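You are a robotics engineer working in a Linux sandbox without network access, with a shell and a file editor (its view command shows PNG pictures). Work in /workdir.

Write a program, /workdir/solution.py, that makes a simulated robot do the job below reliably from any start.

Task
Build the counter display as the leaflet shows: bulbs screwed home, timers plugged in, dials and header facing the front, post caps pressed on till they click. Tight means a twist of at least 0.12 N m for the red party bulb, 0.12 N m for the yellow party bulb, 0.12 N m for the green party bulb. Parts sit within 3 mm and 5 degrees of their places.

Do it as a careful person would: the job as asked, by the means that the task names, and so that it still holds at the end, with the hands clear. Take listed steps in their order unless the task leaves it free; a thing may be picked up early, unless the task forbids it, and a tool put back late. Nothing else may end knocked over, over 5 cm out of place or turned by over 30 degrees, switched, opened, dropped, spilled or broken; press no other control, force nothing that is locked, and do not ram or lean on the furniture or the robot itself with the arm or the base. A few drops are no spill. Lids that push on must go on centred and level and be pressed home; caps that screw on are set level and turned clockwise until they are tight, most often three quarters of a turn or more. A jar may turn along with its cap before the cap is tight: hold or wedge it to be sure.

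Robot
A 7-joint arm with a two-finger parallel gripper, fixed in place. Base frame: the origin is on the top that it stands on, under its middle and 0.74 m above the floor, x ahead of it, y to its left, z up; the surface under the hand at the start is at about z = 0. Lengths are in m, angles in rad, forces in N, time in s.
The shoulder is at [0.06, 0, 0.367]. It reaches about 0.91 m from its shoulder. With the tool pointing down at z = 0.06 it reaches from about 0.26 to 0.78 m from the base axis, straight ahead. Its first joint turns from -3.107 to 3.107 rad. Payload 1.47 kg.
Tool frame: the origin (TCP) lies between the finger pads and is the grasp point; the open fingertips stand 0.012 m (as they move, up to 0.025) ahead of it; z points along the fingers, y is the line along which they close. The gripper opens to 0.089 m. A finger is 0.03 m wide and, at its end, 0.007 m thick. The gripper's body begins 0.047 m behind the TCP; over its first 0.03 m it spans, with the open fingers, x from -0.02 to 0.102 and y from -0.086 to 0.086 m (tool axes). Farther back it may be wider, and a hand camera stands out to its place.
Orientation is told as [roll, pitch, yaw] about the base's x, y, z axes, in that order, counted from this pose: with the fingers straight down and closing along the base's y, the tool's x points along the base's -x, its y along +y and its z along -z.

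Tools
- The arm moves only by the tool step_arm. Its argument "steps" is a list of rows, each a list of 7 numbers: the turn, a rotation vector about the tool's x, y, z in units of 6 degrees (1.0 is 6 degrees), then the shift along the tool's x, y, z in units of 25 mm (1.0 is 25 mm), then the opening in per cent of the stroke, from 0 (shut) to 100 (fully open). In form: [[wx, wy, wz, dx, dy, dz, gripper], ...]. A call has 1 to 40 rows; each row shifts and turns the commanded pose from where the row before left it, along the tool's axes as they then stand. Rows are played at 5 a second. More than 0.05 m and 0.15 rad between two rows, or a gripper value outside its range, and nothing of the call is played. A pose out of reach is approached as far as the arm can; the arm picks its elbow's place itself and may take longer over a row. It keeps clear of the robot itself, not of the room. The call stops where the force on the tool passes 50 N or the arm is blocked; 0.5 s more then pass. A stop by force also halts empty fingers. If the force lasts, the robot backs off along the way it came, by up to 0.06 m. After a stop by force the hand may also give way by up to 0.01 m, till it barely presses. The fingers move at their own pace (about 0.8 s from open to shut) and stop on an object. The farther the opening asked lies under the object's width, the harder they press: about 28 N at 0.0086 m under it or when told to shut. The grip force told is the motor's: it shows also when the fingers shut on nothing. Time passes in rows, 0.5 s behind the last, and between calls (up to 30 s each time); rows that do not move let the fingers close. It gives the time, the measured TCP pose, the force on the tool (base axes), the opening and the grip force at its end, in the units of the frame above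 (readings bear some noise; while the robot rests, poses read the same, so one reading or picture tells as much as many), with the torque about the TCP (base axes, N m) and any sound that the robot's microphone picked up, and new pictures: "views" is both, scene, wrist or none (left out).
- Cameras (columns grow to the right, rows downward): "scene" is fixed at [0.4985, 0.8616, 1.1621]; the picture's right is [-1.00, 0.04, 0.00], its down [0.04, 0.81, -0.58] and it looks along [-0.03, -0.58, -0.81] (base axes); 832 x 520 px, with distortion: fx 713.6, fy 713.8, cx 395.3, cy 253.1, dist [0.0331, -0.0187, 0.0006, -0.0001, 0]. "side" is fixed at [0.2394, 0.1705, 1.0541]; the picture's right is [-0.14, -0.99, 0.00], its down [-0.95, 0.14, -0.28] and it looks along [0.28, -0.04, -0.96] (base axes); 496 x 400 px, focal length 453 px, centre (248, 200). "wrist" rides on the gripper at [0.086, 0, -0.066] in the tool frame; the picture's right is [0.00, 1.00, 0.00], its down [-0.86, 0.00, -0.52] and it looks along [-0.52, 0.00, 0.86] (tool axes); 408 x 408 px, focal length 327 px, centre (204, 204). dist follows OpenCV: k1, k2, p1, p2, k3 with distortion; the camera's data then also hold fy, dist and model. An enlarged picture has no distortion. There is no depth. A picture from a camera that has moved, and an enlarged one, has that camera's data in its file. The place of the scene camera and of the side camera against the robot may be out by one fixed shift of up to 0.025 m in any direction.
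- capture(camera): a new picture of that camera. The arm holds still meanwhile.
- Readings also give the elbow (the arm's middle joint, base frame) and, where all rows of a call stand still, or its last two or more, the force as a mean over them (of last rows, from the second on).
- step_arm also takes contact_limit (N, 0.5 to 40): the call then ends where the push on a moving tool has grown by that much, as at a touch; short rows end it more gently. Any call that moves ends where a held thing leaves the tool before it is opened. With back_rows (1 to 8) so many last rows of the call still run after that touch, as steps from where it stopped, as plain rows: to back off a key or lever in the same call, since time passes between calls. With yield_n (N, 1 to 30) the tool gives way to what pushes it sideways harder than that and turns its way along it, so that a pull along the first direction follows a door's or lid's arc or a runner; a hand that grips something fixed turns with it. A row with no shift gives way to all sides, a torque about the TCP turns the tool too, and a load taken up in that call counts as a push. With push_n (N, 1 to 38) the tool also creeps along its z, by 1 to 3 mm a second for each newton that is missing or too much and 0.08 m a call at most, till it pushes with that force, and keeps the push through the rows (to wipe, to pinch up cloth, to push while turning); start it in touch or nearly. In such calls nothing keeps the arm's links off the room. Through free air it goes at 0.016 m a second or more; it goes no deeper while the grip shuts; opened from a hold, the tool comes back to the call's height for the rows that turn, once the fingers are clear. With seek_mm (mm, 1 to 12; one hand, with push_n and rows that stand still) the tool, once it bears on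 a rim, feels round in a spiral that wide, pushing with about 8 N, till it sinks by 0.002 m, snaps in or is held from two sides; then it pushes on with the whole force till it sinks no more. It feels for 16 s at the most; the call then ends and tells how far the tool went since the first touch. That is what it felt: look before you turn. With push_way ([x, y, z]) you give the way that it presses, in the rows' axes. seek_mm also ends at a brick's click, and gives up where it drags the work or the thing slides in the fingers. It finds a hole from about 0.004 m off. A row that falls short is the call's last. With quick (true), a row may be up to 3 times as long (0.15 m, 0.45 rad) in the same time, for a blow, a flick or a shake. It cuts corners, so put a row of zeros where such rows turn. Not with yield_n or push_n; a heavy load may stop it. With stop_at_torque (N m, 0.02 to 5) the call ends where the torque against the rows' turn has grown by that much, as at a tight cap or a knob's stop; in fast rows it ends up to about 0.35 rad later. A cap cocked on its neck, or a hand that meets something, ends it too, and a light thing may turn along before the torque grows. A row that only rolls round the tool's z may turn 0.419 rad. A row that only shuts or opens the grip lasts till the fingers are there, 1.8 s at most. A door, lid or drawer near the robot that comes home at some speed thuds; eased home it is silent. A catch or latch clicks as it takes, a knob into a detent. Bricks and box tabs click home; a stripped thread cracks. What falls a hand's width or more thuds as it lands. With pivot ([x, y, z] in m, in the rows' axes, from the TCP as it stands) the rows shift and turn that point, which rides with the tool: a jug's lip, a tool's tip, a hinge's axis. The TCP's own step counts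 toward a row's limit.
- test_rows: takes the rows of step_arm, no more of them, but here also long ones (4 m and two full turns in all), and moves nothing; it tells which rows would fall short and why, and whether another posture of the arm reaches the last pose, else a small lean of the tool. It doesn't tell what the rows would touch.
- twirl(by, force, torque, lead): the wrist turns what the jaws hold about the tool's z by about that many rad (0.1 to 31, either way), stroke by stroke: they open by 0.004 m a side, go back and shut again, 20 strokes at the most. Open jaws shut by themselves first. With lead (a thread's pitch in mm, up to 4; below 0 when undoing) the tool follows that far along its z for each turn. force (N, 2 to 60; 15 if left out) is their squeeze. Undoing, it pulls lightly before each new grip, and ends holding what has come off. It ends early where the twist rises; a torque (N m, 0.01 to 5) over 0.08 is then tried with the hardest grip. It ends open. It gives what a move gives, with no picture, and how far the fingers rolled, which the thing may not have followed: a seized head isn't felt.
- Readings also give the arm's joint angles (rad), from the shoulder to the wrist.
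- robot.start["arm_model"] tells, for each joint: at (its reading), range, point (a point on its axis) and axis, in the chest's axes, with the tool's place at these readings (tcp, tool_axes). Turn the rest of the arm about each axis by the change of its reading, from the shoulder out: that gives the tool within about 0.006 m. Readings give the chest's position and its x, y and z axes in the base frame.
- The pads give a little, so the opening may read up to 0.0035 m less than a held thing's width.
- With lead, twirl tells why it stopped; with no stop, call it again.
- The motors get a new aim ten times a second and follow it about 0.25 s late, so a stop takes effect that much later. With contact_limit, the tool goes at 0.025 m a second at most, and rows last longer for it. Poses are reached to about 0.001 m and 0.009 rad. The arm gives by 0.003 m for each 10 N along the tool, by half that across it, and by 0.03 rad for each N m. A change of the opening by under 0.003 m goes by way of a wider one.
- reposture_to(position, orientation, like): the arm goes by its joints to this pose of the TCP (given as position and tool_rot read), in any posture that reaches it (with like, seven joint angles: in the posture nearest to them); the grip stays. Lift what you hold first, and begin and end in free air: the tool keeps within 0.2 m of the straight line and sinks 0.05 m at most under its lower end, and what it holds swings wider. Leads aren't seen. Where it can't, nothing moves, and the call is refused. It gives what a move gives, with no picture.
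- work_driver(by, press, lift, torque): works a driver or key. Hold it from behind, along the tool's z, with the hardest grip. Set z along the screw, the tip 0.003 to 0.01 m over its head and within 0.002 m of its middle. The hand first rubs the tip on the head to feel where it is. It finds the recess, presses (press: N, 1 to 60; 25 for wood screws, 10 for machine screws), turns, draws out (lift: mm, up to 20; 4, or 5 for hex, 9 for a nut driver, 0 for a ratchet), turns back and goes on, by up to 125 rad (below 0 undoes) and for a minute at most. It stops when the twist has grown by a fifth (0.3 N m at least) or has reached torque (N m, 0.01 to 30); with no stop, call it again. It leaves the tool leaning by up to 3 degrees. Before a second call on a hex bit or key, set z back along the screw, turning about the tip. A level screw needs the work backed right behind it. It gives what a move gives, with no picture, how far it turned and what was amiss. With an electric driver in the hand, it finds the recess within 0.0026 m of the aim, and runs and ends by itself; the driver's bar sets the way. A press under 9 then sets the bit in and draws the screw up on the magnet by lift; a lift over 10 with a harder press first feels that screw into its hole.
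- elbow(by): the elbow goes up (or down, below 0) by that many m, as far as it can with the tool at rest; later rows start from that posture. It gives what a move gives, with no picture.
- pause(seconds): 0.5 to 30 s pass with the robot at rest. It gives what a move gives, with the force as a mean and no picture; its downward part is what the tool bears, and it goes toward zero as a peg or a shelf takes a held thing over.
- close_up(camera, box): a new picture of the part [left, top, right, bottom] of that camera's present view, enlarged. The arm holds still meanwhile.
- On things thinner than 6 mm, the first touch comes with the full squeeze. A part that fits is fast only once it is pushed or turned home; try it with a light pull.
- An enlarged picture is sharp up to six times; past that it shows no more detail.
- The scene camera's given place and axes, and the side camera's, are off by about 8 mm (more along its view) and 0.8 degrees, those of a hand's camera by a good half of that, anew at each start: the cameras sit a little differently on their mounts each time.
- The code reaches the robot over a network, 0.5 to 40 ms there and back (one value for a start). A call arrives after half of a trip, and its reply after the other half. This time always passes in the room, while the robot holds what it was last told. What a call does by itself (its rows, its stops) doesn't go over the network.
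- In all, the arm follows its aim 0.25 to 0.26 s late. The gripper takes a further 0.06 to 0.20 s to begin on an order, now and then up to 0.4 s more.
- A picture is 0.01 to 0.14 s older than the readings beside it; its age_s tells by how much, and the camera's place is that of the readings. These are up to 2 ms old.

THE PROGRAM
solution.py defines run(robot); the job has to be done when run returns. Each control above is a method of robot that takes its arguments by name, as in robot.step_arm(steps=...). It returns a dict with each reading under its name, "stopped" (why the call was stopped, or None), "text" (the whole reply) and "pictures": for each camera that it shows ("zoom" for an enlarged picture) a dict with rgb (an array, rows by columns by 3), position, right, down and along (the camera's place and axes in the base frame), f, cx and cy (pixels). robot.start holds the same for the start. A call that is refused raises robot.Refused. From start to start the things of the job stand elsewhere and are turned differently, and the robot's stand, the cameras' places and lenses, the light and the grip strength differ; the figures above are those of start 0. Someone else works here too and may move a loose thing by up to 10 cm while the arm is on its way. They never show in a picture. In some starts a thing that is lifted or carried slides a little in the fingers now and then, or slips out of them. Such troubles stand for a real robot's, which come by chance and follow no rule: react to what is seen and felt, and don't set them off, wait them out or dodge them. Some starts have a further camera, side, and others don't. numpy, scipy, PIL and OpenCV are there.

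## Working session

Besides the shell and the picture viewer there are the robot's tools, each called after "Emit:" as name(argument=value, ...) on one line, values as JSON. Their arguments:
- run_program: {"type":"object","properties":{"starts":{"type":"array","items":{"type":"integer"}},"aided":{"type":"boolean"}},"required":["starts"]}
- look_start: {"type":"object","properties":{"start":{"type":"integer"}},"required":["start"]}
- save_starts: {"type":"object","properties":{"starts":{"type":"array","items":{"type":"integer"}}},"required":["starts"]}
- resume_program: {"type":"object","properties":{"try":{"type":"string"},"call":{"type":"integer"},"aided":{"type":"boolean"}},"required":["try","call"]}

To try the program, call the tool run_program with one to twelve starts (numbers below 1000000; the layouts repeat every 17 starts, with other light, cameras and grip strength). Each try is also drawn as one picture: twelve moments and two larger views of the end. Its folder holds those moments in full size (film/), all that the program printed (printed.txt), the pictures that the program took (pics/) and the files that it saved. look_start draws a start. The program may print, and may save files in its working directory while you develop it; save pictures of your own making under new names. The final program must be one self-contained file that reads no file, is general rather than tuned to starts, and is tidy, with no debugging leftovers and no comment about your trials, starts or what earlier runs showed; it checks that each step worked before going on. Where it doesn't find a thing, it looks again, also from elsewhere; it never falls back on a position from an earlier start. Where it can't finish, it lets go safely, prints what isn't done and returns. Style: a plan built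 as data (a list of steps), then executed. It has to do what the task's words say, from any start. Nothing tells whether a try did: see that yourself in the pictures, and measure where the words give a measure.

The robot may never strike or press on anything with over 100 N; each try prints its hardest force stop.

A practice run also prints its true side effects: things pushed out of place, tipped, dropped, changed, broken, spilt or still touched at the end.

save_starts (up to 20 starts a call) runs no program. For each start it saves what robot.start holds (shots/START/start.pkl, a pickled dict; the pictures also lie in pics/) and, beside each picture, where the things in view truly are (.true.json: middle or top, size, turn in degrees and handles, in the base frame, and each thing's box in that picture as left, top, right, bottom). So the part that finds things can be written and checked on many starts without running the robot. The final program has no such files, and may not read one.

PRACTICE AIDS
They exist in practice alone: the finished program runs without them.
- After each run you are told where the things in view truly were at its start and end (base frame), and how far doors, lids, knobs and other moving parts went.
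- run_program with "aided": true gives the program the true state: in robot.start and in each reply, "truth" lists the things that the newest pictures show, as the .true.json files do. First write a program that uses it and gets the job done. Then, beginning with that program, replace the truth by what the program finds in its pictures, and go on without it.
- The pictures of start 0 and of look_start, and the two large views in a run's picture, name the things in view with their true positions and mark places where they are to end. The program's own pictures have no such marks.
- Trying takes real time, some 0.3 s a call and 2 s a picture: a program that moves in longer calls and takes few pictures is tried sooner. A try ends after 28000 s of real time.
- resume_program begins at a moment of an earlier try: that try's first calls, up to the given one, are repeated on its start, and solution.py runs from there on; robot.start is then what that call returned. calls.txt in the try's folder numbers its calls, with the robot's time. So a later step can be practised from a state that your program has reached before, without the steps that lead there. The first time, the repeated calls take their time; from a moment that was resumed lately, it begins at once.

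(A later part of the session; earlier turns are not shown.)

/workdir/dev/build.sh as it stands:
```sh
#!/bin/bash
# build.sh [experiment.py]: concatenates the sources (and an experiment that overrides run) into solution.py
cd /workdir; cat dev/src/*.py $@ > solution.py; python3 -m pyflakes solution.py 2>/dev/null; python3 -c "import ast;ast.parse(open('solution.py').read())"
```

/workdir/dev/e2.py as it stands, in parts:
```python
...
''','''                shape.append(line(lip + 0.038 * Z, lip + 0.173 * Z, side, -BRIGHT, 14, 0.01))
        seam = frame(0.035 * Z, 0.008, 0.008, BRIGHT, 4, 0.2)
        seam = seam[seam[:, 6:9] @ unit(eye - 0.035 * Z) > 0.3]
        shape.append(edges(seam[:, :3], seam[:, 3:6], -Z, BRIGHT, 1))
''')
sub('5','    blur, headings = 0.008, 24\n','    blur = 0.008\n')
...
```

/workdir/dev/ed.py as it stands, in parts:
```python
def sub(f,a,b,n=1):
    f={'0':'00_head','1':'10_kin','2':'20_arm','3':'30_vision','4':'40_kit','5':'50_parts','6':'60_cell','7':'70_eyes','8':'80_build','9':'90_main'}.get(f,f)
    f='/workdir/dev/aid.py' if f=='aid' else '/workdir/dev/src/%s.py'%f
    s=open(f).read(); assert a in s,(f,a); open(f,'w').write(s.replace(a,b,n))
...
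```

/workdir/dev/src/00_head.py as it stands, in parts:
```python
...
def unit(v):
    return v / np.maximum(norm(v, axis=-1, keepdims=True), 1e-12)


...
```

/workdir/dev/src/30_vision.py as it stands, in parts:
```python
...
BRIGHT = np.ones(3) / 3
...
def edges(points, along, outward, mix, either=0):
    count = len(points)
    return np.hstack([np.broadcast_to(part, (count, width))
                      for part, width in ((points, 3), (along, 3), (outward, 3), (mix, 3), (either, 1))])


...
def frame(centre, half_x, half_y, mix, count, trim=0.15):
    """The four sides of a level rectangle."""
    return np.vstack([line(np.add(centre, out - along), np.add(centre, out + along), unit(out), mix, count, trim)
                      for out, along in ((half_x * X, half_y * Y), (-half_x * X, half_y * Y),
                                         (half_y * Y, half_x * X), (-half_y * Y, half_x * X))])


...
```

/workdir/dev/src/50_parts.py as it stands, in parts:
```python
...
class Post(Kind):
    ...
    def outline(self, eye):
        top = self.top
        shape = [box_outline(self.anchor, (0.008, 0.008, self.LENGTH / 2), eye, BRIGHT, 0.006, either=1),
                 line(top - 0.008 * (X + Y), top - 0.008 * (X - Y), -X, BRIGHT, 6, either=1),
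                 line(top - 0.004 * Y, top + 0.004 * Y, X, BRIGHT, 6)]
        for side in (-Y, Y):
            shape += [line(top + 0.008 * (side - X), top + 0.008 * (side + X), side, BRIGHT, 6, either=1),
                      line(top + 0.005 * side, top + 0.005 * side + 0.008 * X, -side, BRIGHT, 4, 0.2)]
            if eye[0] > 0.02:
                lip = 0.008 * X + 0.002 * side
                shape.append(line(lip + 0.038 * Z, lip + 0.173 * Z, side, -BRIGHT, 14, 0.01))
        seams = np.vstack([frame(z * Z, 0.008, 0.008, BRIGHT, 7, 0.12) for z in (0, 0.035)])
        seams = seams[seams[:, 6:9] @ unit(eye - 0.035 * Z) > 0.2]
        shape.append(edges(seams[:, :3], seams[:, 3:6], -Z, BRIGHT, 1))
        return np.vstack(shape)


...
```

```bash
cd /workdir && cat dev/src/30_vision.py; cat dev/t_reg.py; cat dev/dump.py; cat dev/util.py
```

```text
# ---------------------------------------------------------------- fitting shapes to pictures

BRIGHT = np.ones(3) / 3


class View:
    """A picture, its camera, and the blocks that may stand between the camera and what it looks at."""

    def __init__(self, picture, mount=np.eye(4), balance=1.0):
        self.rgb = (picture['rgb'] * balance).astype(np.float32)
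        self.size = np.array(self.rgb.shape[1::-1])
        self.given = camera_pose(picture)
        self.pose = self.given @ mount
        self.focal = np.array([picture['f'], picture.get('fy', picture['f'])])
        self.centre = np.array([picture['cx'], picture['cy']]) - 0.5
        self.bend = np.array(picture.get('dist', (0.0, 0.0)))[:2]
        self.screens = []

    def pixels(self, points):
        """Where points given in the camera's frame show."""
        flat = points[..., :2] / np.maximum(points[..., 2:], 1e-3)
        r2 = np.minimum((flat * flat).sum(-1, keepdims=True), 1)
        return self.centre + self.focal * flat * (1 + self.bend[0] * r2 + self.bend[1] * r2 * r2)

    def project(self, points):
        return self.pixels(apply(inv(self.pose), points))

    def on_level(self, pixels, height):
        """The points at that height which show at the pixels."""
        flat = (np.asarray(pixels) - self.centre) / self.focal
        r2 = (flat * flat).sum(-1, keepdims=True)
        rays = np.concatenate([flat / (1 + self.bend[0] * r2 + self.bend[1] * r2 * r2), np.ones_like(r2)], axis=-1)
        eye, rays = self.pose[:3, 3], rays @ self.pose[:3, :3].T
        return eye + rays * (height - eye[2]) / np.minimum(rays[..., 2:], -1e-3)

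    def inside(self, pixels, border=1):
        return ((pixels >= border) & (pixels <= self.size - 1 - border)).all(-1)

    def colours(self, pixels):
        flat = pixels.reshape(len(pixels), -1, 2).astype(np.float32)
        found = cv2.remap(self.rgb, flat, None, cv2.INTER_LINEAR, borderMode=cv2.BORDER_REPLICATE)
        return found.reshape(*pixels.shape[:-1], 3)

    def look_up(self, image, points):
        """Values of a one-channel image at points of the base frame; 0 outside the picture."""
        pixels = self.project(points)
        column, row = np.moveaxis(np.clip(np.rint(pixels), 0, self.size - 1).astype(int), -1, 0)
        return image[row, column] * self.inside(pixels)

    def sees(self, points):
        return self.inside(self.project(points), 3) & ~screened(self.pose[:3, 3], points, self.screens)

    def box_around(self, points, border=6):
        """A box for close_up that holds the points."""
        pixels = self.project(points)
        low, high = pixels.min(0) - border, pixels.max(0) + border
        half = np.minimum(self.size * max(((high - low) / self.size).max(), 1 / 6), self.size) / 2
        middle = np.clip((low + high) / 2, half, self.size - half)
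        return np.rint(np.r_[middle - half, middle + half]).astype(int).tolist()


def screened(eye, points, blocks):
    """Which of the points are hidden from the eye by a block."""
    if not blocks:
        return np.zeros(len(points), bool)
    poses, halves, roundings = map(np.array, zip(*blocks))
    origins, ways = (eye - poses[:, None, :3, 3]) @ poses[:, :3, :3], (points - eye) @ poses[:, :3, :3]
    ways[np.abs(ways) < 1e-9] = 1e-9
    middle, half = -origins / ways, (halves + roundings[:, None])[:, None] / np.abs(ways)
    end = 1 - 0.002 / norm(points - eye, axis=1)
    return (np.maximum((middle - half).max(2), 0) < np.minimum((middle + half).min(2), end)).any(0)


def meeting(views, pixels, near):
    """The point that shows at these pixels of the views; as far as they leave that open, it keeps near a given one."""
    normal, known = 0.01 * np.eye(3), 0.01 * near
    for view, pixel in zip(views, pixels):
        eye = view.pose[:3, 3]
        way = unit(view.on_level(pixel, 0) - eye)
        across = np.eye(3) - np.outer(way, way)
        normal, known = normal + across, known + across @ eye
    return np.linalg.solve(normal, known)


# An edge is a row of 13 numbers: a point, the edge's direction there, a direction that leads out of the shape, the
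# mix of red, green and blue that is stronger inside than outside, and 1 if that mix may just as well be weaker.
NO_EDGES = np.zeros((0, 13))


def edges(points, along, outward, mix, either=0):
    count = len(points)
    return np.hstack([np.broadcast_to(part, (count, width))
                      for part, width in ((points, 3), (along, 3), (outward, 3), (mix, 3), (either, 1))])


def line(a, b, outward, mix, count, trim=0.12, either=0):
    a, b = np.array(a, float), np.array(b, float)
    return edges(a + np.linspace(trim, 1 - trim, count)[:, None] * (b - a), unit(b - a), outward, mix, either)


def ring(centre, radius, mix, count, normal=Z, either=0):
    first = unit(np.cross(normal, X if abs(normal[0]) < 0.9 else Y))
    angles = np.arange(count)[:, None] * 2 * np.pi / count
    outward = np.cos(angles) * first + np.sin(angles) * np.cross(normal, first)
    return edges(np.add(centre, radius * outward), np.cross(normal, outward), outward, mix, either)


def frame(centre, half_x, half_y, mix, count, trim=0.15):
    """The four sides of a level rectangle."""
    return np.vstack([line(np.add(centre, out - along), np.add(centre, out + along), unit(out), mix, count, trim)
                      for out, along in ((half_x * X, half_y * Y), (-half_x * X, half_y * Y),
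                                         (half_y * Y, half_x * X), (-half_y * Y, half_x * X))])


def skyline(rim, eye):
    """Those edges of a top face whose side wall is turned away from the eye."""
    return rim[((rim[:, :3] - eye) * rim[:, 6:9]).sum(1) > -0.01]


def near_side(rim, eye):
    return rim[(unit(eye - rim[:, :3]) * rim[:, 6:9]).sum(1) > 0.1]


def ball_outline(centre, radius, eye, mix, count):
    way, distance = unit(eye - centre), norm(eye - centre)
    return ring(centre + way * radius ** 2 / distance, radius * np.sqrt(1 - (radius / distance) ** 2), mix, count, way)


def cone_outline(foot, head, eye, mix, count, either=0):
    """The two flanks of a cone round the z axis, given by its height and radius at either end."""
    (z0, r0), (z1, r1) = foot, head
    slope = (r1 - r0) / (z1 - z0)
    share = (r0 + slope * (eye[2] - z0)) / max(norm(eye[:2]), 1e-6)
    if abs(share) >= 1:
        return NO_EDGES
    sides = [apply(spin(Z, azimuth(eye) + way * np.arccos(share)), X) for way in (-1, 1)]
    return np.vstack([line(r0 * side + z0 * Z, r1 * side + z1 * Z, side - slope * Z, mix, count, either=either)
                      for side in sides])


def placed(T, shape):
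    return np.hstack([apply(T, shape[:, :3]), shape[:, 3:6] @ T[:3, :3].T, shape[:, 6:9] @ T[:3, :3].T, shape[:, 9:]])


def box_outline(centre, half, eye, mix, spacing, rounding=0.0, either=0):
    """The silhouette of a box; `half` includes the rounding."""
    found, axes, half = [NO_EDGES], np.eye(3), np.array(half, float)
    for i, j, k in ((0, 1, 2), (1, 2, 0), (2, 0, 1)):
        for a, b in itertools.product((-1, 1), repeat=2):
            corner = np.add(centre, a * (half[j] - rounding) * axes[j] + b * (half[k] - rounding) * axes[k])
            way = eye - corner
            if (a * way[j] > rounding) != (b * way[k] > rounding):
                outward = unit(np.cross(axes[i], way))
                outward *= np.sign(outward @ (a * axes[j] + b * axes[k]))
                middle, reach = corner + rounding * outward, (half[i] - rounding) * axes[i]
                count = int(np.clip(2 * half[i] / spacing, 2, 24))
                found.append(line(middle - reach, middle + reach, outward, mix, count, max(0.3 / count, 0.04), either))
    return np.vstack(found)


def edge_pixels(view, shape, T):
    """Pixels of the edges of a shape that stands at T in the camera's frame, and their outward normals."""
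    at = view.pixels(apply(T, shape[:, :3]))
    along = view.pixels(apply(T, shape[:, :3] + 1e-4 * shape[:, 3:6])) - at
    outward = view.pixels(apply(T, shape[:, :3] + 1e-4 * shape[:, 6:9])) - at
    normals = unit(along[:, ::-1] * (1, -1))
    return at, normals * np.sign((normals * outward).sum(1))[:, None]


def contrasts(view, shape, at, normals, reach):
    """How strong an edge of the right kind is at each offset along the normals."""
    step = max(0.5, reach / 16)
    count = int(np.ceil(reach / step)) + 4
    offsets = np.arange(-count, count + 1) * step
    spots = at[:, None, None] + offsets[:, None, None] * normals[:, None, None] \
        + np.array([-1.2, 0, 1.2])[:, None] * (normals[:, ::-1] * (1, -1))[:, None, None]
    colours = view.colours(spots).mean(2)
    slope = -gaussian_filter1d(np.einsum('nkc,nc->nk', colours, shape[:, 9:12]), 1.6, axis=1, order=1) / step
    slope = np.where(shape[:, 12:] > 0, np.abs(slope), slope) * view.inside(spots[:, :, 1])
    level = 12 + colours.mean((1, 2))[:, None]
    return offsets[3:-3], (slope * max(1, step) / level)[:, 3:-3]


def best_shift(view, shape, at, normals, reach, steps=14):
    """The shift of the whole outline, in pixels, that lays it best on the picture's edges, and how well."""
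    step = max(1.0, reach / steps)
    span = np.arange(-reach, reach + step / 2, step)
    shifts = np.stack(np.meshgrid(span, span), -1).reshape(-1, 2)
    spots, across = at[:, None] + shifts, (1.0 + step / 2) * normals[:, None]
    inner, outer = view.colours(spots - across), view.colours(spots + across)
    step_down = np.einsum('nkc,nc->nk', inner - outer, shape[:, 9:12]) / (12 + (inner + outer).mean(-1) / 2)
    step_down = np.where(shape[:, 12:] > 0, np.abs(step_down), step_down) * view.inside(spots)
    scores = np.clip(step_down, -0.1, 0.25).mean(0)
    return shifts[scores.argmax()], scores.max()


def match_edges(view, outline, T, reach, slide=0.0):
    """Visible edge points of a shape at T in the camera's frame, their matches in the picture, and which are good."""
    shape = outline(inv(T)[:3, 3])
    shape = shape[view.sees(apply(view.pose @ T, shape[:, :3]))]
    if len(shape) < 4:
        return np.zeros((0, 3)), np.zeros((0, 2)), np.zeros((0, 2)), np.zeros(0, bool)
    at, normals = edge_pixels(view, shape, T)
    scale = view.focal[0] / np.median(apply(T, shape[:, :3])[:, 2])
    if slide:
        at = at + best_shift(view, shape, at, normals, slide * scale)[0]
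    offsets, strength = contrasts(view, shape, at, normals, max(1.5, reach * scale))
    peaks = (strength[:, 1:-1] >= strength[:, :-2]) & (strength[:, 1:-1] >= strength[:, 2:])
    best = (strength[:, 1:-1] * peaks * (1 - 0.5 * (offsets[1:-1] / offsets[-1]) ** 2)).argmax(1)
    rows = np.arange(len(best))
    before, top, after = (strength[rows, best + i] for i in range(3))
    fraction = np.clip(0.5 * (before - after) / np.minimum(before - 2 * top + after, -1e-9), -0.5, 0.5)
    offset = offsets[best + 1] + fraction * (offsets[1] - offsets[0])
    return shape[:, :3], at + offset[:, None] * normals, normals, peaks[rows, best] & (top > 0.015)


@dataclass
class Fit:
    """Fitted parameters, the number of edges in view, and how many of them the pictures bear out."""
    values: np.ndarray
    tried: int
    count: int

    @property
    def support(self):
        return self.count / max(self.tried, 1)

    @property
    def merit(self):
        return self.count * self.support


def fit(terms, spread, reaches, slide=0.0):
    """Parameters, starting from zero with the given spread, that lay outlines on pictures.

    A term is a view, an outline, and a function from the parameters to the shape's pose in that camera's frame.
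    """
    spread = np.array(spread, float)
    values, tweak = np.zeros(len(spread)), np.eye(len(spread)) * 1e-6
    for turn, reach in enumerate(reaches):
        matches = [match_edges(view, outline, place(values), reach, slide if turn == 0 else 0)
                   for view, outline, place in terms]
        good = np.concatenate([match[3] for match in matches])
        metres = np.concatenate([apply(place(values), match[0])[:, 2] / view.focal[0]
                                 for (view, _, place), match in zip(terms, matches)])
        noise = np.hypot(0.3, 6e-5 / metres)

        def misses(trial):
            return np.concatenate([((view.pixels(apply(place(trial), points)) - found) * normals).sum(1)
                                   for (view, _, place), (points, found, normals, _) in zip(terms, matches)])

        miss = misses(values)
        slopes = np.array([misses(values + change) - miss for change in tweak]).T * 1e6
        step = np.zeros(len(spread))
        for softness in ((8, 3, 1, 1) if turn == 0 and slide else (2, 1, 1, 1)):
            strain = (miss + slopes @ step) / softness / (noise + 0.2 * reach / metres)
            weights = good / noise ** 2 / (1 + strain ** 2)
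            normal = (slopes.T * weights) @ slopes + np.diag(spread ** -2)
            step = -np.linalg.solve(normal, (slopes.T * weights) @ miss + values / spread ** 2)
        values = values + step
    close = good & (np.abs(miss + slopes @ step) < 3 * noise)
    return Fit(values, len(close), int(close.sum()))


def nudge(values):
    return pose(values[:3], values[3:6])


def fit_pose(views, outline, guess, shift, turn, reaches, slide=0.0, pivot=None):
    """The pose near the guess that fits the views; `shift` and `turn` are its spreads in the pivot's frame."""
    pivot = guess if pivot is None else pivot
    rest = inv(pivot) @ guess
    terms = [(view, outline, lambda values, seen=inv(view.pose) @ pivot: seen @ nudge(values) @ rest) for view in views]
    result = fit(terms, np.r_[np.broadcast_to(shift, 3), np.broadcast_to(turn, 3)], reaches, slide)
    return pivot @ nudge(result.values) @ rest, result


def ramp(values, low, high):
    return np.clip((values - low) / (high - low), 0, 1)


"""t_reg.py TAG KINDS [RUNGLOB]: replays dumps, prints statistics and the worst cases"""
from dump import *
import os,re
from multiprocessing import Pool
tag,kinds=sys.argv[1],sys.argv[2].split(',');runs=sys.argv[3] if len(sys.argv)>3 else '02[0-9]'
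IDX={'bulb':(0,1,2),'timer':(3,4),'ticket':(5,6,7),'post':(8,9),'header':(10,),'cap':(11,12)}
import solution as S
LAST={}
_fit=S.fit
def fit_(*a,**k):
    LAST['fit']=r=_fit(*a,**k);return r
S.fit=fit_
def one(f):
    d,eyes,views,part=load(f);kind=part.kind;t,G=truth(d,part);mid=MID[type(kind)]*Z;extra=''
    if tag=='spot':
        off=norm(apply(part.pose,mid)-t['centre']);ok=eyes.track(part,views[0])
        if not ok and (off>.007 or abs(tilt_of(part.pose)/DEG-t['tilt'])>8): return None
        r=settle(views[:1],kind,part.pose,0 if ok else .008)[1]
    elif tag=='hold':
        eyes.view=lambda box=None:views[-1];rolls=(0,)
        if isinstance(kind,Bulb): rolls=kind.SLIGHT
        eyes.check_hold(views[0],rolls);part.pose=d['tool']@eyes.cell.hold;ok=True;r=LAST['fit']
    else:
        plan=make_plan();goal=min([s.goal(d['kit']) for s in plan if s.kind is kind],key=lambda g:norm(apply(g,mid)-t['centre']))
        if norm(apply(goal,mid)-t['centre'])>.0025: return None
        part.pose=goal
        for n in range(1,len(views)+1):
            ok=eyes.shows_home(part,goal,views[:n])
            if ok: break
        r=LAST['fit'];extra='views %d mis %.2f'%(n,misplacement(kind,part.pose,kind.nearest(goal,part.pose)))
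    e=1000*(apply(part.pose,mid)-t['centre'])
    return ok,e,tilt_of(part.pose)/DEG-t['tilt'],r.support,r.count,f.split('/')[-2][:3]+':'+f.split('start')[-1].replace('/d',':')[:-4],extra,t['tilt']
for k in kinds:
    fs=[f for i in IDX[k] for f in sorted(glob.glob('/workdir/runs/%s_start*/d*_%s%d.pkl'%(runs,tag,i)))]
    with Pool(2) as p: R=[r for r in p.map(one,fs) if r]
    E=np.array([r[1] for r in R if r[0]]);T=np.array([r[2] for r in R if r[0]]);S_=np.array([r[3] for r in R])
    print('##',k,len(R),'fails',sum(not r[0] for r in R),'mean',E.mean(0),'xy50/90',np.percentile(norm(E[:,:2],axis=1),(50,90)),'z50/90',np.percentile(abs(E[:,2]),(50,90)),'tilt50/90',np.percentile(abs(T),(50,90)),'sup5/25/50',np.percentile(S_,(5,25,50)))
    for r in sorted(R,key=lambda r:-(100*(not r[0])+norm(r[1])+abs(r[2])/2))[:int(os.environ.get('N',5))]: print('  ',r[5],r[0],r[1].round(1),'dtilt %.1f/%d sup %.2f n %d'%(r[2],r[7],r[3],r[4]),r[6])
from util import *
class FakeArm: pass
def load(f):
    d=pickle.load(open(f,'rb'));cell=Cell.__new__(Cell);cell.kit,cell.board=d['kit'],d['board']
    cell.parts=[Part(k,T,se,fi) for (k,_),T,fi,se in zip(HOMES,d['poses'],d['fitted'],d.get('seen',[True]*13))]
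    cell.held=None if d['held'] is None else cell.parts[d['held']];cell.hold=d['hold'];cell.arm=FakeArm();cell.arm.tool=d['tool'];cell.arm.gap=d["gap"];cell.arm.camera=inv(d["tool"])@camera_pose(d["views"][-1][0])
    eyes=Eyes(cell);eyes.mount,eyes.balance=d['mount'],d['balance'];part=None if d['part'] is None else cell.parts[d['part']];views=[]
    for pic,fingers in d['views']:
        v=View(pic,eyes.mount,eyes.balance);v.fingers=fingers;views.append(eyes.focus(v,part))
    return d,eyes,views,part
NAMES={**{k:c+' party bulb' for c,k in BULBS.items()},**{k:c+' price ticket' for c,k in TICKETS.items()},TIMER:'dial timer',POST:'grooved post',HEADER:'header board',CAP:'post cap'}
MID={Bulb:.0392,Timer:.028,Ticket:.018,Post:.0885,Header:.065,Cap:.009}
def truth(d,part,T=None):
    T=part.pose if T is None else T;c=apply(T,MID[type(part.kind)]*Z)
    t=min([t for t in d['truth'] if t['name']==NAMES[part.kind]],key=lambda t:norm(c-t['centre']))
    return t,pose(t['centre'],t['yaw']*DEG*Z)@pose(-MID[type(part.kind)]*Z)
def err(d,part,T=None):
    T=part.pose if T is None else T;t,G=truth(d,part,T);c=apply(T,MID[type(part.kind)]*Z)
    return 'err(own) %s turn %s tilt/%d'%(1000*G[:3,:3].T@(c-t['centre']),turn_of(inv(G)@T)/DEG,t['tilt'])
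import sys,pickle,time,json,glob; sys.path.insert(0,'/workdir')
from solution import *
from PIL import Image
np.set_printoptions(suppress=True,precision=2,linewidth=170)
def draw(view,items,k=1,gamma=.7):
    im=cv2.resize((255*(view.rgb.clip(0,255)/255)**gamma).astype('uint8'),None,fx=k,fy=k,interpolation=cv2.INTER_CUBIC)
    for outline,T in items:
        E=outline(apply(inv(T),view.pose[:3,3]));P=apply(T,E[:,:3])
        for (x,y),v in zip(view.project(P),view.sees(P)):
            if abs(x)<5000 and abs(y)<5000: cv2.circle(im,(int(((x+.5)*k-.5)*16),int(((y+.5)*k-.5)*16)),14,(255,0,255) if v else (0,200,255),-1,cv2.LINE_AA,4)
    return im
def tile(ims,cols,out='/tmp/m.png'):
    h=max(i.shape[0] for i in ims);w=max(i.shape[1] for i in ims);M=np.zeros((h*((len(ims)+cols-1)//cols),w*cols,3),'uint8')
    for n,i in enumerate(ims): M[n//cols*h:n//cols*h+i.shape[0],n%cols*w:n%cols*w+i.shape[1]]=i
    Image.fromarray(M).save(out)
LAYOUT={**{s:(.4428,.0809,-135) for s in(0,1,5,8,9,16)},**{s:(.4074,.0452,-135) for s in(6,10,11)},**{s:(.256,.12,-90) for s in(2,4)},**{s:(.256,.32,-90) for s in(3,12,13,15)},7:(.256,-.18,-90),14:(.256,.02,-90)}
def true_kit(s):
    x,y,a=LAYOUT[s%17];return pose((x,y,0),a*DEG*Z)
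def draw_match(view,kind,T,size=400):
    seen=inv(view.pose)@T;P,found,N,good=match_edges(view,kind.outline,seen,.0005);at=view.pixels(apply(seen,P));miss=((at-found)*N).sum(1)
    k=4;im=draw(view,[],k)
    for p,g,m in zip(at,good,miss): cv2.circle(im,tuple(np.rint((p+.5)*k-.5).astype(int).tolist()),3,(0,255,0) if g and abs(m)<1 else (255,0,0) if not g else (0,80,255),-1)
    c=(at.max(0)+at.min(0))/2;h=np.ptp(at,axis=0).max()*.55+8;x,y=np.clip((c-h)*k,0,None).astype(int)
    return cv2.resize(im[y:y+int(2*h*k),x:x+int(2*h*k)],(size,size),interpolation=cv2.INTER_AREA)
```

```bash
cd /workdir/dev && cat ed.py && python3 - <<'E'
from ed import *
sub('5','''        seams = np.vstack([frame(z * Z, 0.008, 0.008, BRIGHT, 7, 0.12) for z in (0, 0.035)])
        seams = seams[seams[:, 6:9] @ unit(eye - 0.035 * Z) > 0.2]
        shape.append(edges(seams[:, :3], seams[:, 3:6], -Z, BRIGHT, 1))
''','''        seam = frame(0.035 * Z, 0.008, 0.008, BRIGHT, 4, 0.2)
        seam = seam[seam[:, 6:9] @ unit(eye - 0.035 * Z) > 0.3]
        shape.append(edges(seam[:, :3], seam[:, 3:6], -Z, BRIGHT, 1))
''')
E
cd /workdir && bash dev/build.sh && cd dev && export OMP_NUM_THREADS=1 && N=14 python3 t_reg.py hold post '0[234]*'; cat src/60_cell.py | sed -n 1,205p
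```

```text
def sub(f,a,b,n=1):
    f={'0':'00_head','1':'10_kin','2':'20_arm','3':'30_vision','4':'40_kit','5':'50_parts','6':'60_cell','7':'70_eyes','8':'80_build','9':'90_main'}.get(f,f)
    f='/workdir/dev/aid.py' if f=='aid' else '/workdir/dev/src/%s.py'%f
    s=open(f).read(); assert a in s,(f,a); open(f,'w').write(s.replace(a,b,n))
def cut(f,a,b,new):
    """replace from a up to (not including) b"""
    f={'0':'00_head','1':'10_kin','2':'20_arm','3':'30_vision','4':'40_kit','5':'50_parts','6':'60_cell','7':'70_eyes','8':'80_build','9':'90_main'}.get(f,f)
    f='/workdir/dev/aid.py' if f=='aid' else '/workdir/dev/src/%s.py'%f
    s=open(f).read(); i=s.index(a); j=s.index(b,i) if b else len(s); open(f,'w').write(s[:i]+new+s[j:])
## post 163 fails 0 mean [-0.21 -0.04 -2.17] xy50/90 [0.78 1.31] z50/90 [0.66 3.02] tilt50/90 [0.42 1.18] sup5/25/50 [0.47 0.56 0.62]
   042:143:0557_hold8 True [ -1.7 -12.7 -32.3] dtilt -21.3/87 sup 0.57 n 56 
   042:150:0387_hold9 True [  0.8   0.7 -43.7] dtilt -1.1/3 sup 0.59 n 79 
   042:150:0369_hold9 True [  0.2  -0.6 -42.7] dtilt -0.1/1 sup 0.61 n 85 
   042:150:0366_hold9 True [ -0.   -0.5 -41.8] dtilt 0.9/0 sup 0.64 n 75 
   042:150:0377_hold9 True [  0.4  -0.5 -40.9] dtilt -0.3/1 sup 0.40 n 56 
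   042:150:0358_hold9 True [  0.4  -0.5 -32.2] dtilt 0.2/0 sup 0.53 n 70 
   042:150:0355_hold9 True [  0.4   0.8 -30.8] dtilt 0.0/2 sup 0.52 n 55 
   043:170:0454_hold9 True [ -9.6 -12.1   3. ] dtilt -3.1/4 sup 0.56 n 66 
   043:164:0347_hold9 True [-4.1 -4.6 -1.6] dtilt 0.9/2 sup 0.53 n 62 
   022:14:0059_hold8 True [ 0.4  1.  -5. ] dtilt -1.4/4 sup 0.63 n 59 
   043:170:0399_hold9 True [-0.9  3.8 -3. ] dtilt 0.2/94 sup 0.97 n 38 
   026:37:0387_hold9 True [-0.2 -1.1 -4. ] dtilt -1.8/2 sup 0.53 n 54 
   034:92:0050_hold9 True [-0.8 -0.3 -3.6] dtilt 1.1/0 sup 0.81 n 123 
   031:55:0334_hold8 True [-1.   1.1 -3.2] dtilt 1.4/0 sup 0.57 n 70 
# ---------------------------------------------------------------- finding postures and ways between them

@dataclass
class Exit:
    """Straight moves that lead from a pose into the open, and the posture there."""
    path: list
    q: np.ndarray
    length: float


class Cell:
    """The arm among the things around it."""

    def __init__(self, arm):
        self.arm, self.chain = arm, arm.chain
        self.kit = self.board = None
        self.parts = []
        self.held = self.hold = None
        self.misses = []

    def carry(self, part, hold):
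        """Notes which part is in the hand, if any, and its pose in the tool frame."""
        self.held, self.hold = part, hold
        self.arm.load = NO_LOAD if part is None else np.c_[apply(hold, part.kind.balls[:, :3]), part.kind.balls[:, 3]]

    def part_blocks(self, without=None, doubtful=False):
        return [piece for part in self.parts if (part.seen or doubtful) and part is not without
                for piece in moved(part.pose, part.kind.blocks)]

    def blocks(self, without=None):
        """All that the arm must keep clear of, but for one part; that is the held one unless another is named."""
        found = STAND + [TABLE]
        if self.kit is not None:
            found += moved(self.kit, PLINTH) + moved(self.board, BOARD + BACKDROP)
        return found + self.part_blocks(without or self.held, doubtful=True)

    def props(self, part, level):
        """What rises above a level, but for the part itself."""
        return [piece for piece in self.blocks(part) if top_of([piece]) > level + 0.002]

    def level(self, point):
        """The height of the surface under a point."""
        for B, half, _ in moved(self.kit, TERRACES) + moved(self.board, BOARD[:1]):
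            if (np.abs(apply(inv(B), point)) < half)[:2].all():
                return B[2, 3] + half[2]
        return 0.0

    def is_near_board(self, point):
        x, y, _ = apply(inv(self.board), point)
        return abs(x) < 0.5 and -0.35 < y < 0.28

    def free_spots(self, part, count=3):
        """Poses, with all headings, at those few places on the board that have the most room round them."""
        spots = np.array(grid(np.arange(-0.36, 0.37, 0.02), np.arange(-0.04, 0.19, 0.02), [0.02], 0))
        spots = apply(self.board, spots[:, :3])
        gaps = np.min([distances(spots, *piece) for piece in self.props(part, BOARD_TOP)], axis=0)
        found = []
        for _ in range(count):
            found.append(spots[gaps.argmax()] * (1, 1, 0) + BOARD_TOP * Z)
            gaps[norm(spots - found[-1], axis=1) < 0.1] = -1
        return np.array([pose(spot) @ turn for spot in found for turn in turns(12)])

    def free_racks(self, part):
        """Poses in which the part can be stood up on the board."""
        return np.array([T for T in (self.board @ rack for rack in part.kind.racks)
                         if all(other is part or norm(other.place - T[:3, 3]) > 0.045 for other in self.parts)])

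    def move_kit(self, kit):
        """Notes the plinth's new pose; what is fitted to it goes along."""
        for part in self.parts:
            if part.fitted:
                part.pose = kit @ inv(self.kit) @ part.pose
        self.kit = kit

    def rate(self, paths, balls, blocks, margin=0.0):
        """What each short path of tool poses (n, m, 4, 4) costs; infinite if it is out of reach or not free.

        It costs more near poses in which the hand has fared badly.
        """
        costs, gaps = np.full(len(paths), np.inf), np.ones(len(paths))
        free = np.flatnonzero(tilt_of(paths[:, 0] @ DOWN) < 65 * DEG)
        for i in range(paths.shape[1]):
            gaps[free] = np.minimum(gaps[free], room(paths[free, i], balls, blocks))
            free = free[gaps[free] > margin]
        if len(free):
            q, reached, cost = None, True, 0
            for i in range(paths.shape[1]):
                q, there = self.chain.solve(paths[free, i], q)
                reached &= there & (clearance(*self.chain.body(q, NO_LOAD), blocks) > 0.01)
                cost = np.maximum(cost, self.chain.awkwardness(q))
            cost += 0.03 * np.abs(q - self.arm.q).sum(1) + 2 * ramp(gaps[free], margin + 0.008, margin) ** 2
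            for miss, weight in self.misses:
                cost += weight * ramp((norm(paths[free, :, :3] - miss[:3], axis=2) @ (0.1, 0, 0.1, 1)).min(1), 0.12, 0)
            costs[free] = np.where(reached, cost, np.inf)
        return costs

    def open_to(self, opening):
        """Sets the opening of the empty hand, first drawing it back if the fingers would meet something."""
        arm = self.arm
        if abs(opening - arm.opening) > 0.001:
            balls = np.vstack([finger_balls(gap) for gap in np.linspace(arm.gap, opening, 5)])
            for _ in range(3):
                if room(arm.tool[None], balls, self.blocks())[0] < 0.005:
                    arm.glide(arm.tool @ pose(-0.025 * Z))
            arm.set_opening(opening)

    def exits(self, T, q, balls, blocks):
        """Ways up from a pose, and from there in or out, that end in a posture fit to sweep the joints from."""
        outward = unit((T[:3, 3] - self.chain.shoulder) * (1, 1, 0))
        least = min(room(T[None], balls, blocks)[0] - 0.002, 0.008)
        found = []
        for first in (Z, -T[:3, 2]):
            for up, out in itertools.product((0, 0.05, 0.1, 0.17, 0.25), (0, 0.06, -0.06, 0.14, -0.14, -0.28)):
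                above = pose(up * first) @ T
                path = [above] * bool(up) + [pose(out * outward) @ above] * bool(out)
                gaps = room(along([T] + path), balls, blocks)
                if gaps.min() > least and gaps[-1] > 0.03:
                    found.append(Exit(path, q, up + abs(out)))
        if not found:
            return []
        corners = np.array([(way.path or [T])[0] for way in found])
        stops, turned = self.chain.solve(corners, np.tile(q, (len(found), 1)))
        stops, reached = self.chain.solve(np.array([(way.path or [T])[-1] for way in found]), stops)
        easy = turned & reached & (stops[:, 3] < self.chain.high[3] - 0.06)
        return [Exit(way.path, stop, way.length) for way, stop, ok in zip(found, stops, easy) if ok]

    def is_free(self, a, b, balls, blocks):
        """Whether a sweep of the joints keeps its distance, which at its ends may be less."""
        centres, radii = self.chain.body(sweep(a, b), balls)
        gaps = clearance(centres, radii, blocks)
        ends = [gaps[end] + 0.15 * norm(centres - centres[end], axis=2).max(1) for end in (0, -1)]
        return min(gaps[0], gaps[-1]) > 0.004 and (gaps >= np.minimum(np.minimum(*ends) - 0.002, 0.025)).all()

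    def legs(self, a, b):
        """Splits a sweep of the joints until the tool keeps near the straight line in each piece."""
        places = self.chain.forward(sweep(a, b))[0][:, :3, 3]
        stray = norm(places - np.linspace(places[0], places[-1], len(places)), axis=1).max()
        if stray < 0.16 and places[:, 2].min() > min(places[0, 2], places[-1, 2]) - 0.03:
            return [b]
        return self.legs(a, (a + b) / 2) + self.legs((a + b) / 2, b)

    def swing(self, q):
        """Sweeps the joints to a posture.  A part is carried the same way, but slowly and in straight moves."""
        arm = self.arm
        if self.held or not all(arm.reposture(leg) for leg in self.legs(arm.q, q)):
            poses = self.chain.forward(sweep(arm.q, q))[0]
            arm.glide(*poses[:0:-3][::-1])
            if not is_near(arm.tool, poses[-1], 0.01, 0.05) and not arm.reposture(q):
                raise Trouble('the arm does not get there')

    def travel(self, goal):
        """Brings the tool to a pose, and notes it if that fails."""
        try:
            self.steer(goal)
        except Trouble as trouble:
            self.misses += [(goal, 3)] * (not isinstance(trouble, Lost))
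            raise

    def steer(self, goal):
        """The way to a pose leads straight into the open, on by a sweep of the joints, and straight in again."""
        arm, balls, blocks = self.arm, self.arm.balls(), self.blocks()
        if is_near(arm.tool, goal, 0.12, 0.3):
            gaps = room(np.array([between(arm.tool, goal, share) for share in np.linspace(0, 1, 12)]), balls, blocks)
            if gaps.min() > min(gaps[0], gaps[-1], 0.012) - 0.002:
                return arm.glide(goal)
        q, reached = self.chain.solve(goal[None])
        entries = self.exits(goal, q[0], balls, blocks) if reached[0] else []
        for attempt in range(3 * bool(entries)):
            pairs = sorted(itertools.product(self.exits(arm.tool, arm.q, balls, blocks), entries),
                           key=lambda pair: sum(way.length + 0.1 * bool(way.path) for way in pair))
            out, entry = next(((out, entry) for out, entry in pairs[:40] + pairs[40::len(pairs) // 100 + 1]
                               if self.is_free(out.q, entry.q, balls, blocks)), (None, None))
            if out is None:
                if attempt:
                    break
                arm.move(raised(arm.tool @ pose(-0.04 * Z), 0.02), pace=0.005, contact_limit=8)
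                continue
            if out.path:
                arm.glide(*out.path)
                if not self.is_free(arm.q, entry.q, balls, blocks):
                    continue
            self.swing(entry.q)
            if entry.path:
                arm.glide(*entry.path[-2::-1], goal)
            return
        raise Trouble('there is no free way')


def room(poses, balls, blocks):
    return clearance(carried(poses, balls), balls[:, 3], blocks)


def along(corners):
    """Poses at short intervals on straight moves that keep the tool's orientation."""
    places = [np.linspace(a[:3, 3], b[:3, 3], int(apart(a, b)[0] / 0.012) + 2) for a, b in zip(corners, corners[1:])]
    places = np.vstack([corners[0][:3, 3]] + places)
    poses = np.tile(corners[0], (len(places), 1, 1))
    poses[:, :3, 3] = places
    return poses


def sweep(a, b):
    return np.linspace(a, b, int(np.abs(b - a).max() / 0.04) + 6)
```

```bash
cd /workdir/dev && cat aid.py | head -150; ls ../runs/043_start170/*hold9* ../runs/042_start150/*hold9*; python3 brief.py 043:170 | tail -40
```

```text
import pickle,time,traceback
np.set_printoptions(suppress=True,precision=1,linewidth=170)
LAY=[(.4428,.0809,-135),(.4074,.0452,-135),(.256,.12,-90),(.256,.32,-90),(.256,-.18,-90),(.256,.02,-90)]
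NAMES={**{k:c+' party bulb' for c,k in BULBS.items()},**{k:c+' price ticket' for c,k in TICKETS.items()},TIMER:'dial timer',POST:'grooved post',HEADER:'header board',CAP:'post cap'}
MID={Bulb:.0392,Timer:.028,Ticket:.018,Post:.0885,Header:.065,Cap:.009}
MAXCALLS,MAXREAL=900,3600
class Runaway(Exception): pass
def ticket_no(tag):
    import os
    for i in range(99):
        try: os.mkdir('/tmp/var_%s_%d'%(tag,i));return i
        except FileExistsError: pass
class Spy:
    """Logs what truly happens."""
    def __init__(self,robot):
        self._r=robot;self.start=robot.start;self.Refused=robot.Refused;self.n=0;self.things=[dict(t) for t in robot.start.get('truth',[])];self.rel=None;self.time=0;self.builder=None;self.t0=time.time();self.pics=0
    def __getattr__(self,name):
        f=getattr(self._r,name)
        def call(**kw):
            if self.n>MAXCALLS or time.time()-self.t0>MAXREAL: raise Runaway()
            self.n+=1;self.pics+=name in('capture','close_up')
            try: r=f(**kw)
            except self.Refused as e: print('  ~refused',self.n,name,str(e)[:200]);raise
            self.watch(name,r);return r
        return call
    def kit(self,p): 
        K=self.builder.cell.board;return (1000*apply(inv(K),p)).round() if K is not None else p
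    def watch(self,name,r):
        self.time=r.get('time',self.time)
        if 'ft_torque' in r: self.last=r
        if r.get('heard'): print('  ~heard',self.n,name,r['heard'])
        if r.get('stopped') and 'as much as was asked' not in r['stopped'] and 'torque asked' not in r['stopped']: print('  ~stopped',self.n,name,r['stopped'][:150])
        if 'truth' not in r: return
        cell=self.builder.cell;arm=cell.arm
        tool=pose(r['position'], Rotation.from_euler('xyz', r['tool_rot']).as_rotvec()) @ DOWN if 'position' in r else arm.tool
        held=cell.held;used=set()
        if held is None: self.rel=None
        for t in r['truth']:
            same=[(norm(np.subtract(o['centre'],t['centre'])),i) for i,o in enumerate(self.things) if o['name']==t['name'] and i not in used]
            rel=apply(inv(tool),t['centre'])
            inhand=held is not None and NAMES[held.kind]==t['name'] and norm(rel-apply(cell.hold,MID[type(held.kind)]*Z))<0.035
            if inhand and self.rel is not None: i=self.rel[0]
            else:
                same=[x for x in same if self.rel is None or x[1]!=self.rel[0]] or same
                if not same or (min(same)[0]>0.03 and len([o for o in self.things if o['name']==t['name']])<sum(NAMES[k]==t['name'] for k,_ in HOMES)): self.things.append(dict(t));used.add(len(self.things)-1);continue
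                i=min(same)[1]
            used.add(i);o=self.things[i];d=norm(np.subtract(o['centre'],t['centre']))
            if inhand:
                if self.rel is None: self.rel=(i,rel)
                if norm(rel-self.rel[1])>0.0025: print('  ~slide',self.n,name,t['name'],(1000*(rel-self.rel[1])).round(1),'tilt',t['tilt']);self.rel=(i,rel)
            elif (d>0.0045 or abs(t['tilt']-o['tilt'])>3) and name!='twirl': print('  ~moved',self.n,name,'t=%.0f'%self.time,t['name'],self.kit(o['centre']),'->',self.kit(t['centre']),'yaw',o['yaw'],t['yaw'],'tilt',t['tilt'],'tcp',self.kit(tool[:3,3]))
            self.things[i]=dict(t)
    def off(self,part,goal):
        c=apply(goal,MID[type(part.kind)]*Z);t=min([t for t in self.things if t['name']==NAMES[part.kind]],key=lambda t:norm(c-t['centre']));return 1000*self.builder.cell.kit[:3,:3].T@(t['centre']-c)
    def err(self,part):
        c=apply(part.pose,MID[type(part.kind)]*Z);ts=[t for t in self.things if t['name']==NAMES[part.kind]]
        if not ts: return ''
        t=min(ts,key=lambda t:norm(c-t['centre']));yaw=np.arctan2(part.pose[1,0],part.pose[0,0])
        per=2*np.pi/len(part.kind.alike);dy=(yaw-t['yaw']*DEG+per/2)%per-per/2
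        return 'err %s yaw %s tilt %.1f/%d'%(1000*self.builder.cell.kit[:3,:3].T@(c-t['centre']),'-' if isinstance(part.kind,Bulb) else round(dy/DEG),tilt_of(part.pose)/DEG,t['tilt'])
def wrap_method(cls,name,after):
    f=getattr(cls,name)
    def g(self,*a,**k):
        r=f(self,*a,**k);after(self,r,*a);return r
    setattr(cls,name,g)
SPY=None;LAST={};DUMP=[]
_fit=fit
def fit(*a,**k):
    LAST['fit']=r=_fit(*a,**k);return r
_View=View.__init__
def _vi(self,picture,*a):
    _View(self,picture,*a);self.n=SPY.n if SPY else 0;self.picture=picture
View.__init__=_vi
def dump(tag,eyes,views,part):
    cell=eyes.cell;ix=lambda p:None if p is None else cell.parts.index(p)
    pickle.dump(dict(tag=tag,views=[(v.picture,v.fingers) for v in views],mount=eyes.mount,balance=eyes.balance,kit=cell.kit,board=cell.board,poses=[p.pose for p in cell.parts],fitted=[p.fitted for p in cell.parts],seen=[p.seen for p in cell.parts],part=ix(part),held=ix(cell.held),hold=cell.hold,tool=cell.arm.tool,gap=cell.arm.gap,camera=cell.arm.camera,truth=[dict(t) for t in SPY.things]),open('d%04d_%s%s.pkl'%(views[0].n,tag,'' if part is None else ix(part)),'wb'))
_track=Eyes.track
def track(self,part,view):
    dump('spot',self,[view],part);r=_track(self,part,view);q=settle([view],part.kind,part.pose,0)[1]
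    print(' spot',view.n,NAMES[part.kind],r,SPY.err(part),'sup %.2f n %d'%(q.support,q.count));return r
Eyes.track=track
_spot=Eyes.spot
def spot(self,part,view,tried):
    t=time.process_time();r=_spot(self,part,view,tried);print(' find',view.n,NAMES[part.kind],r,SPY.err(part),'cpu %.1f'%(time.process_time()-t));return r
Eyes.spot=spot
_study=Eyes.study
def study(self,part,centre):
    n=SPY.n;t=time.process_time();r=_study(self,part,centre);vs=[v for v in DUMP if v.n>n];vs and dump('study',self,vs,part);q=settle(vs,part.kind,part.pose,0)[1]
    print(' study',n,'-',SPY.n,NAMES[part.kind],r,'at',SPY.kit(centre),'views',len(vs),SPY.err(part),'sup %.2f n %d'%(q.support,q.count),'cpu %.0f'%(time.process_time()-t));return r
Eyes.study=study
_view=Eyes.view
def view_(self,box=None):
    v=_view(self,box);DUMP.append(v);del DUMP[:-4];return v
Eyes.view=view_
_ch=Eyes.check_hold
def ch(self,r,*a):
    h=self.cell.hold;_ch(self,r,*a);cell=self.cell;h2=cell.hold;cell.hold=h;dump('hold',self,[v for v in DUMP if v.n>=r.n],cell.held);cell.hold=h2
    cell.held.pose=self.arm.tool@cell.hold
    print(' hold',r.n,'foot shift',1000*(cell.hold-h)[:3,3],'turn',turn_of(cell.hold@inv(h))/DEG,SPY.err(cell.held),'sup %.2f n %d'%(LAST['fit'].support,LAST['fit'].count));return r
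Eyes.check_hold=ch
_cp=Eyes.check_plinth
def cp(self,view):
    k=self.cell.kit;r=_cp(self,view);d=1000*(inv(k)@self.cell.kit)[:2,3]
    if norm(d)>0.5 or LAST['fit'].support<0.5: print('  plinth',d,'sup %.2f n %d'%(LAST['fit'].support,LAST['fit'].count))
    return r
Eyes.check_plinth=cp
wrap_method(Builder,'choose',lambda s,r,step:print(' choose',SPY.n,'' if r[0].kind is step.kind else 'CLEAR '+NAMES[r[0].kind],'lean %d seat %d roll %d w %d'%(round(tilt_of(r[1].on(r[0].pose)@DOWN)/DEG),round(tilt_of(r[1].tool@DOWN)/DEG),round(r[1].tip/DEG),1000*r[1].width),'' if r[2] is None else 'stopover %s tilt %d'%(SPY.kit(r[2][:3,3]),tilt_of(r[2])/DEG)))
wrap_method(Builder,'push_in',lambda s,r,step,mouth:print(' sunk',SPY.n,'%.1f of %.1f'%(1000*s.sunk(mouth),1000*step.kind.depth)))
_play=Arm.play
def play(self,rows,**k):
    r=_play(self,rows,**k)
    if k.get('stop_at_torque')==0.2: print(' stroke' if r else ' tight',SPY.n,'twist %.2f'%self.torque[2],'F',self.force,'gap %.1f'%(1000*self.gap),'q7 %.2f'%self.q[6],'tcp',1000*apply(inv(SPY.builder.cell.kit),self.tool[:3,3]),[t['centre'][2] for t in SPY.things if 'bulb' in t['name'] and norm(t['centre']-self.tool[:3,3])<.04])
    return r
Arm.play=play
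_mis=misplacement
_insp=Eyes.inspect
def insp(self,part,goal):
    n=SPY.n;r=_insp(self,part,goal);vs=[v for v in DUMP if v.n>n];dump('confirm',self,vs,part);print(' confirm',SPY.n,r,'views',len(vs),'%.2f'%LAST.pop('mis',9),SPY.err(part),'true off',SPY.off(part,goal),'sup %.2f n %d'%(LAST['fit'].support,LAST['fit'].count));return r
Eyes.inspect=insp
def misplacement(*a):
    LAST['mis']=r=_mis(*a);return r
_put=Builder.put
def put(self,*a,**k):
    r=_put(self,*a,**k)
    if not r: print('  touch',SPY.n,'foot',1000*apply(inv(self.cell.kit),(self.arm.tool@self.cell.hold)[:3,3]),'goal',1000*apply(inv(self.cell.kit),a[-1][:3,3]),'F',self.cell.kit[:3,:3].T@self.arm.force,'M',100*self.cell.kit[:3,:3].T@SPY.last['ft_torque'],'T' if 'torque' in str(self.arm.stopped) else '')
    return r
Builder.put=put
wrap_method(Eyes,'align',lambda s,r,views:len(views)==6 and print(' align',len(views),'sup %.2f n %d'%(r.support,r.count),'kit',1000*s.cell.kit[:2,3],'%.2f'%(np.arctan2(s.cell.kit[1,0],s.cell.kit[0,0])/DEG),'mount',1000*s.mount[:3,3],1000*turn_of(s.mount)))
def setup(robot):
    global SPY
    SPY=Spy(robot);SPY.builder=b=Builder(SPY,make_plan());return b
_perform=Builder.perform
def perform(self,step,tries=10):
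    if ONLY and not any(w in step.title for w in ONLY): return True
    print('==',step.title,'call',SPY.n,'t=%.0f'%SPY.time)
    return _perform(self,step,tries)
_lo=Builder.look_over
def look_over(self):
    print('== look over call',SPY.n)
    if not ONLY: _lo(self)
Builder.look_over=look_over
Builder.perform=perform
def verdict(plan,builder):
    P=[t for t in SPY.things if t['name']=='display plinth']
    if not P: return ''
    K=pose((*P[0]['centre'][:2],0),P[0]['yaw']*DEG*Z);out=[];worst=(0,'')
    for s in plan:
        if ONLY and not any(w in s.title for w in ONLY): continue
        G=s.goal(K);c=apply(G,MID[type(s.kind)]*Z);ts=[t for t in SPY.things if t['name']==NAMES[s.kind]]
        if not ts: out.append(s.title+' unseen');continue
../runs/042_start150/d0355_hold9.pkl
../runs/042_start150/d0358_hold9.pkl
../runs/042_start150/d0366_hold9.pkl
../runs/042_start150/d0369_hold9.pkl
../runs/042_start150/d0377_hold9.pkl
../runs/042_start150/d0387_hold9.pkl
../runs/042_start150/d0417_hold9.pkl
../runs/042_start150/d0434_hold9.pkl
../runs/042_start150/d0462_hold9.pkl
../runs/043_start170/d0399_hold9.pkl
../runs/043_start170/d0422_hold9.pkl
../runs/043_start170/d0451_hold9.pkl
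../runs/043_start170/d0454_hold9.pkl
../runs/043_start170/d0510_hold9.pkl
== plug in the left timer call 186 t=321
 ~stopped 195 stopped in row 15: the held thing left the tool
 ~moved 195 t=336 dial timer [359. 145. 79.] -> [186. 173. 35.] yaw -135.0 -135.0 tilt 24 tcp [ 86. 164. 155.]
plug in the left timer: the part has left the fingers
 spot 198 dial timer False err [-99.5 -8.4 2. ] yaw 1 tilt 0.6/24 sup 0.07 n 7
 ~stopped 211 stopped in row 10: the held thing left the tool
 ~moved 211 t=359 dial timer [186. 173. 75.] -> [128. 178. 35.] yaw -135.0 -133.0 tilt 24 tcp [ 43. 145. 139.]
plug in the left timer: the part has left the fingers
 spot 214 dial timer False err [-84.5 -20.8 0.8] yaw -5 tilt 16.6/24 sup 0.08 n 8
== slot in the yellow ticket call 286 t=472
 ~slide 302 yellow ticket [1.3 0.1 4.1] tilt 14
 touch 306 foot [ -0.4 -65.8 45.8] goal [ -9.1 -66. 46.2] F [ 0.8 0.1 -0. ] M [ 3.5 -3.5 -1. ]
 touch 307 foot [ -0.5 -65.8 46.3] goal [ -9.1 -66. 46.2] F [ 0.6 0.6 -0.2] M [-2.1 -4.9 -3. ]
 touch 309 foot [ 0.7 -65.9 38.6] goal [ 1. -66. 38.] F [ 0.1 -0. 1.2] M [ 4.2 2.8 -3. ]
 sunk 312 5.6 of 9.2
== stand up the right post call 367 t=586
 ~stopped 378 stopped in row 17: the held thing left the tool
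 ~moved 378 t=603 grooved post [-325. 130. 186.] -> [-214. 208. 17.] yaw -136.0 79.0 tilt 90 tcp [-76. 137. 331.]
stand up the right post: the part has left the fingers
 spot 381 grooved post False err [ 43.7 60.5 -27.7] yaw -105 tilt 9.3/0 sup 0.24 n 21
 choose 389 lean 0 seat 90 roll 0 w 16 stopover [-203. 97. 17.] tilt 89
 ~slide 397 grooved post [-0.2 0.3 3.9] tilt 94
 hold 399 foot shift [-2.5 0.2 -0.2] turn [ 0. -4. -0.1] err [-2.6 -3. -2.5] yaw 0 tilt 94.2/94 sup 0.95 n 37
 touch 402 foot [-204.3 99.1 14.8] goal [-202.7 98.9 7. ] F [0.8 0.4 0.6] M [-0.7 2.1 1. ]
stand up the right post: there is no free way
stand up the right post: there is no free way
stand up the right post: there is no free way
 hold 422 foot shift [-0.1 -0.4 -1.4] turn [ 0. 0.7 -0. ] err [-0.1 -1. 3.3] yaw 0 tilt 0.6/0 sup 0.40 n 40
 sunk 429 32.4 of 35.0
 confirm 438 False views 3 35.63 err [-0. -0.2 -0.5] yaw -2 tilt 0.2/0 true off [ 0.5 -0.2 0.5] sup 0.70 n 192
stand up the right post: it does not sit in its place
 hold 451 foot shift [16.7 -3.4 -4.7] turn [ 0.6 3. -0.1] err [13.7 2.1 3.9] yaw 0 tilt 3.1/1 sup 0.55 n 57
 sunk 461 31.5 of 35.0
 confirm 470 False views 3 35.62 err [14.6 3.8 0.6] yaw -178 tilt 0.4/5 true off [-15. -4.4 0.5] sup 0.40 n 111
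 spot 475 grooved post True err [ 3.8 -2.7 -0.5] yaw -175 tilt 3.3/5 sup 0.67 n 56
stand up the right post: it does not sit in its place
 spot 481 grooved post False err [ 3.8 -2.7 -0.5] yaw -175 tilt 3.3/5 sup 0.60 n 65
 study 481 - 484 grooved post False at [ 9. 55. 35.] views 1 err [ 3.8 -2.7 -0.5] yaw -175 tilt 3.3/5 sup 0.88 n 21 cpu 1
== slide in the header call 520 t=791
 confirm 562 True views 1 0.45 err [ 1.6 -0.1 1.3] yaw 0 tilt 0.4/0 true off [-1.7 0.4 -0. ] sup 0.56 n 30
```

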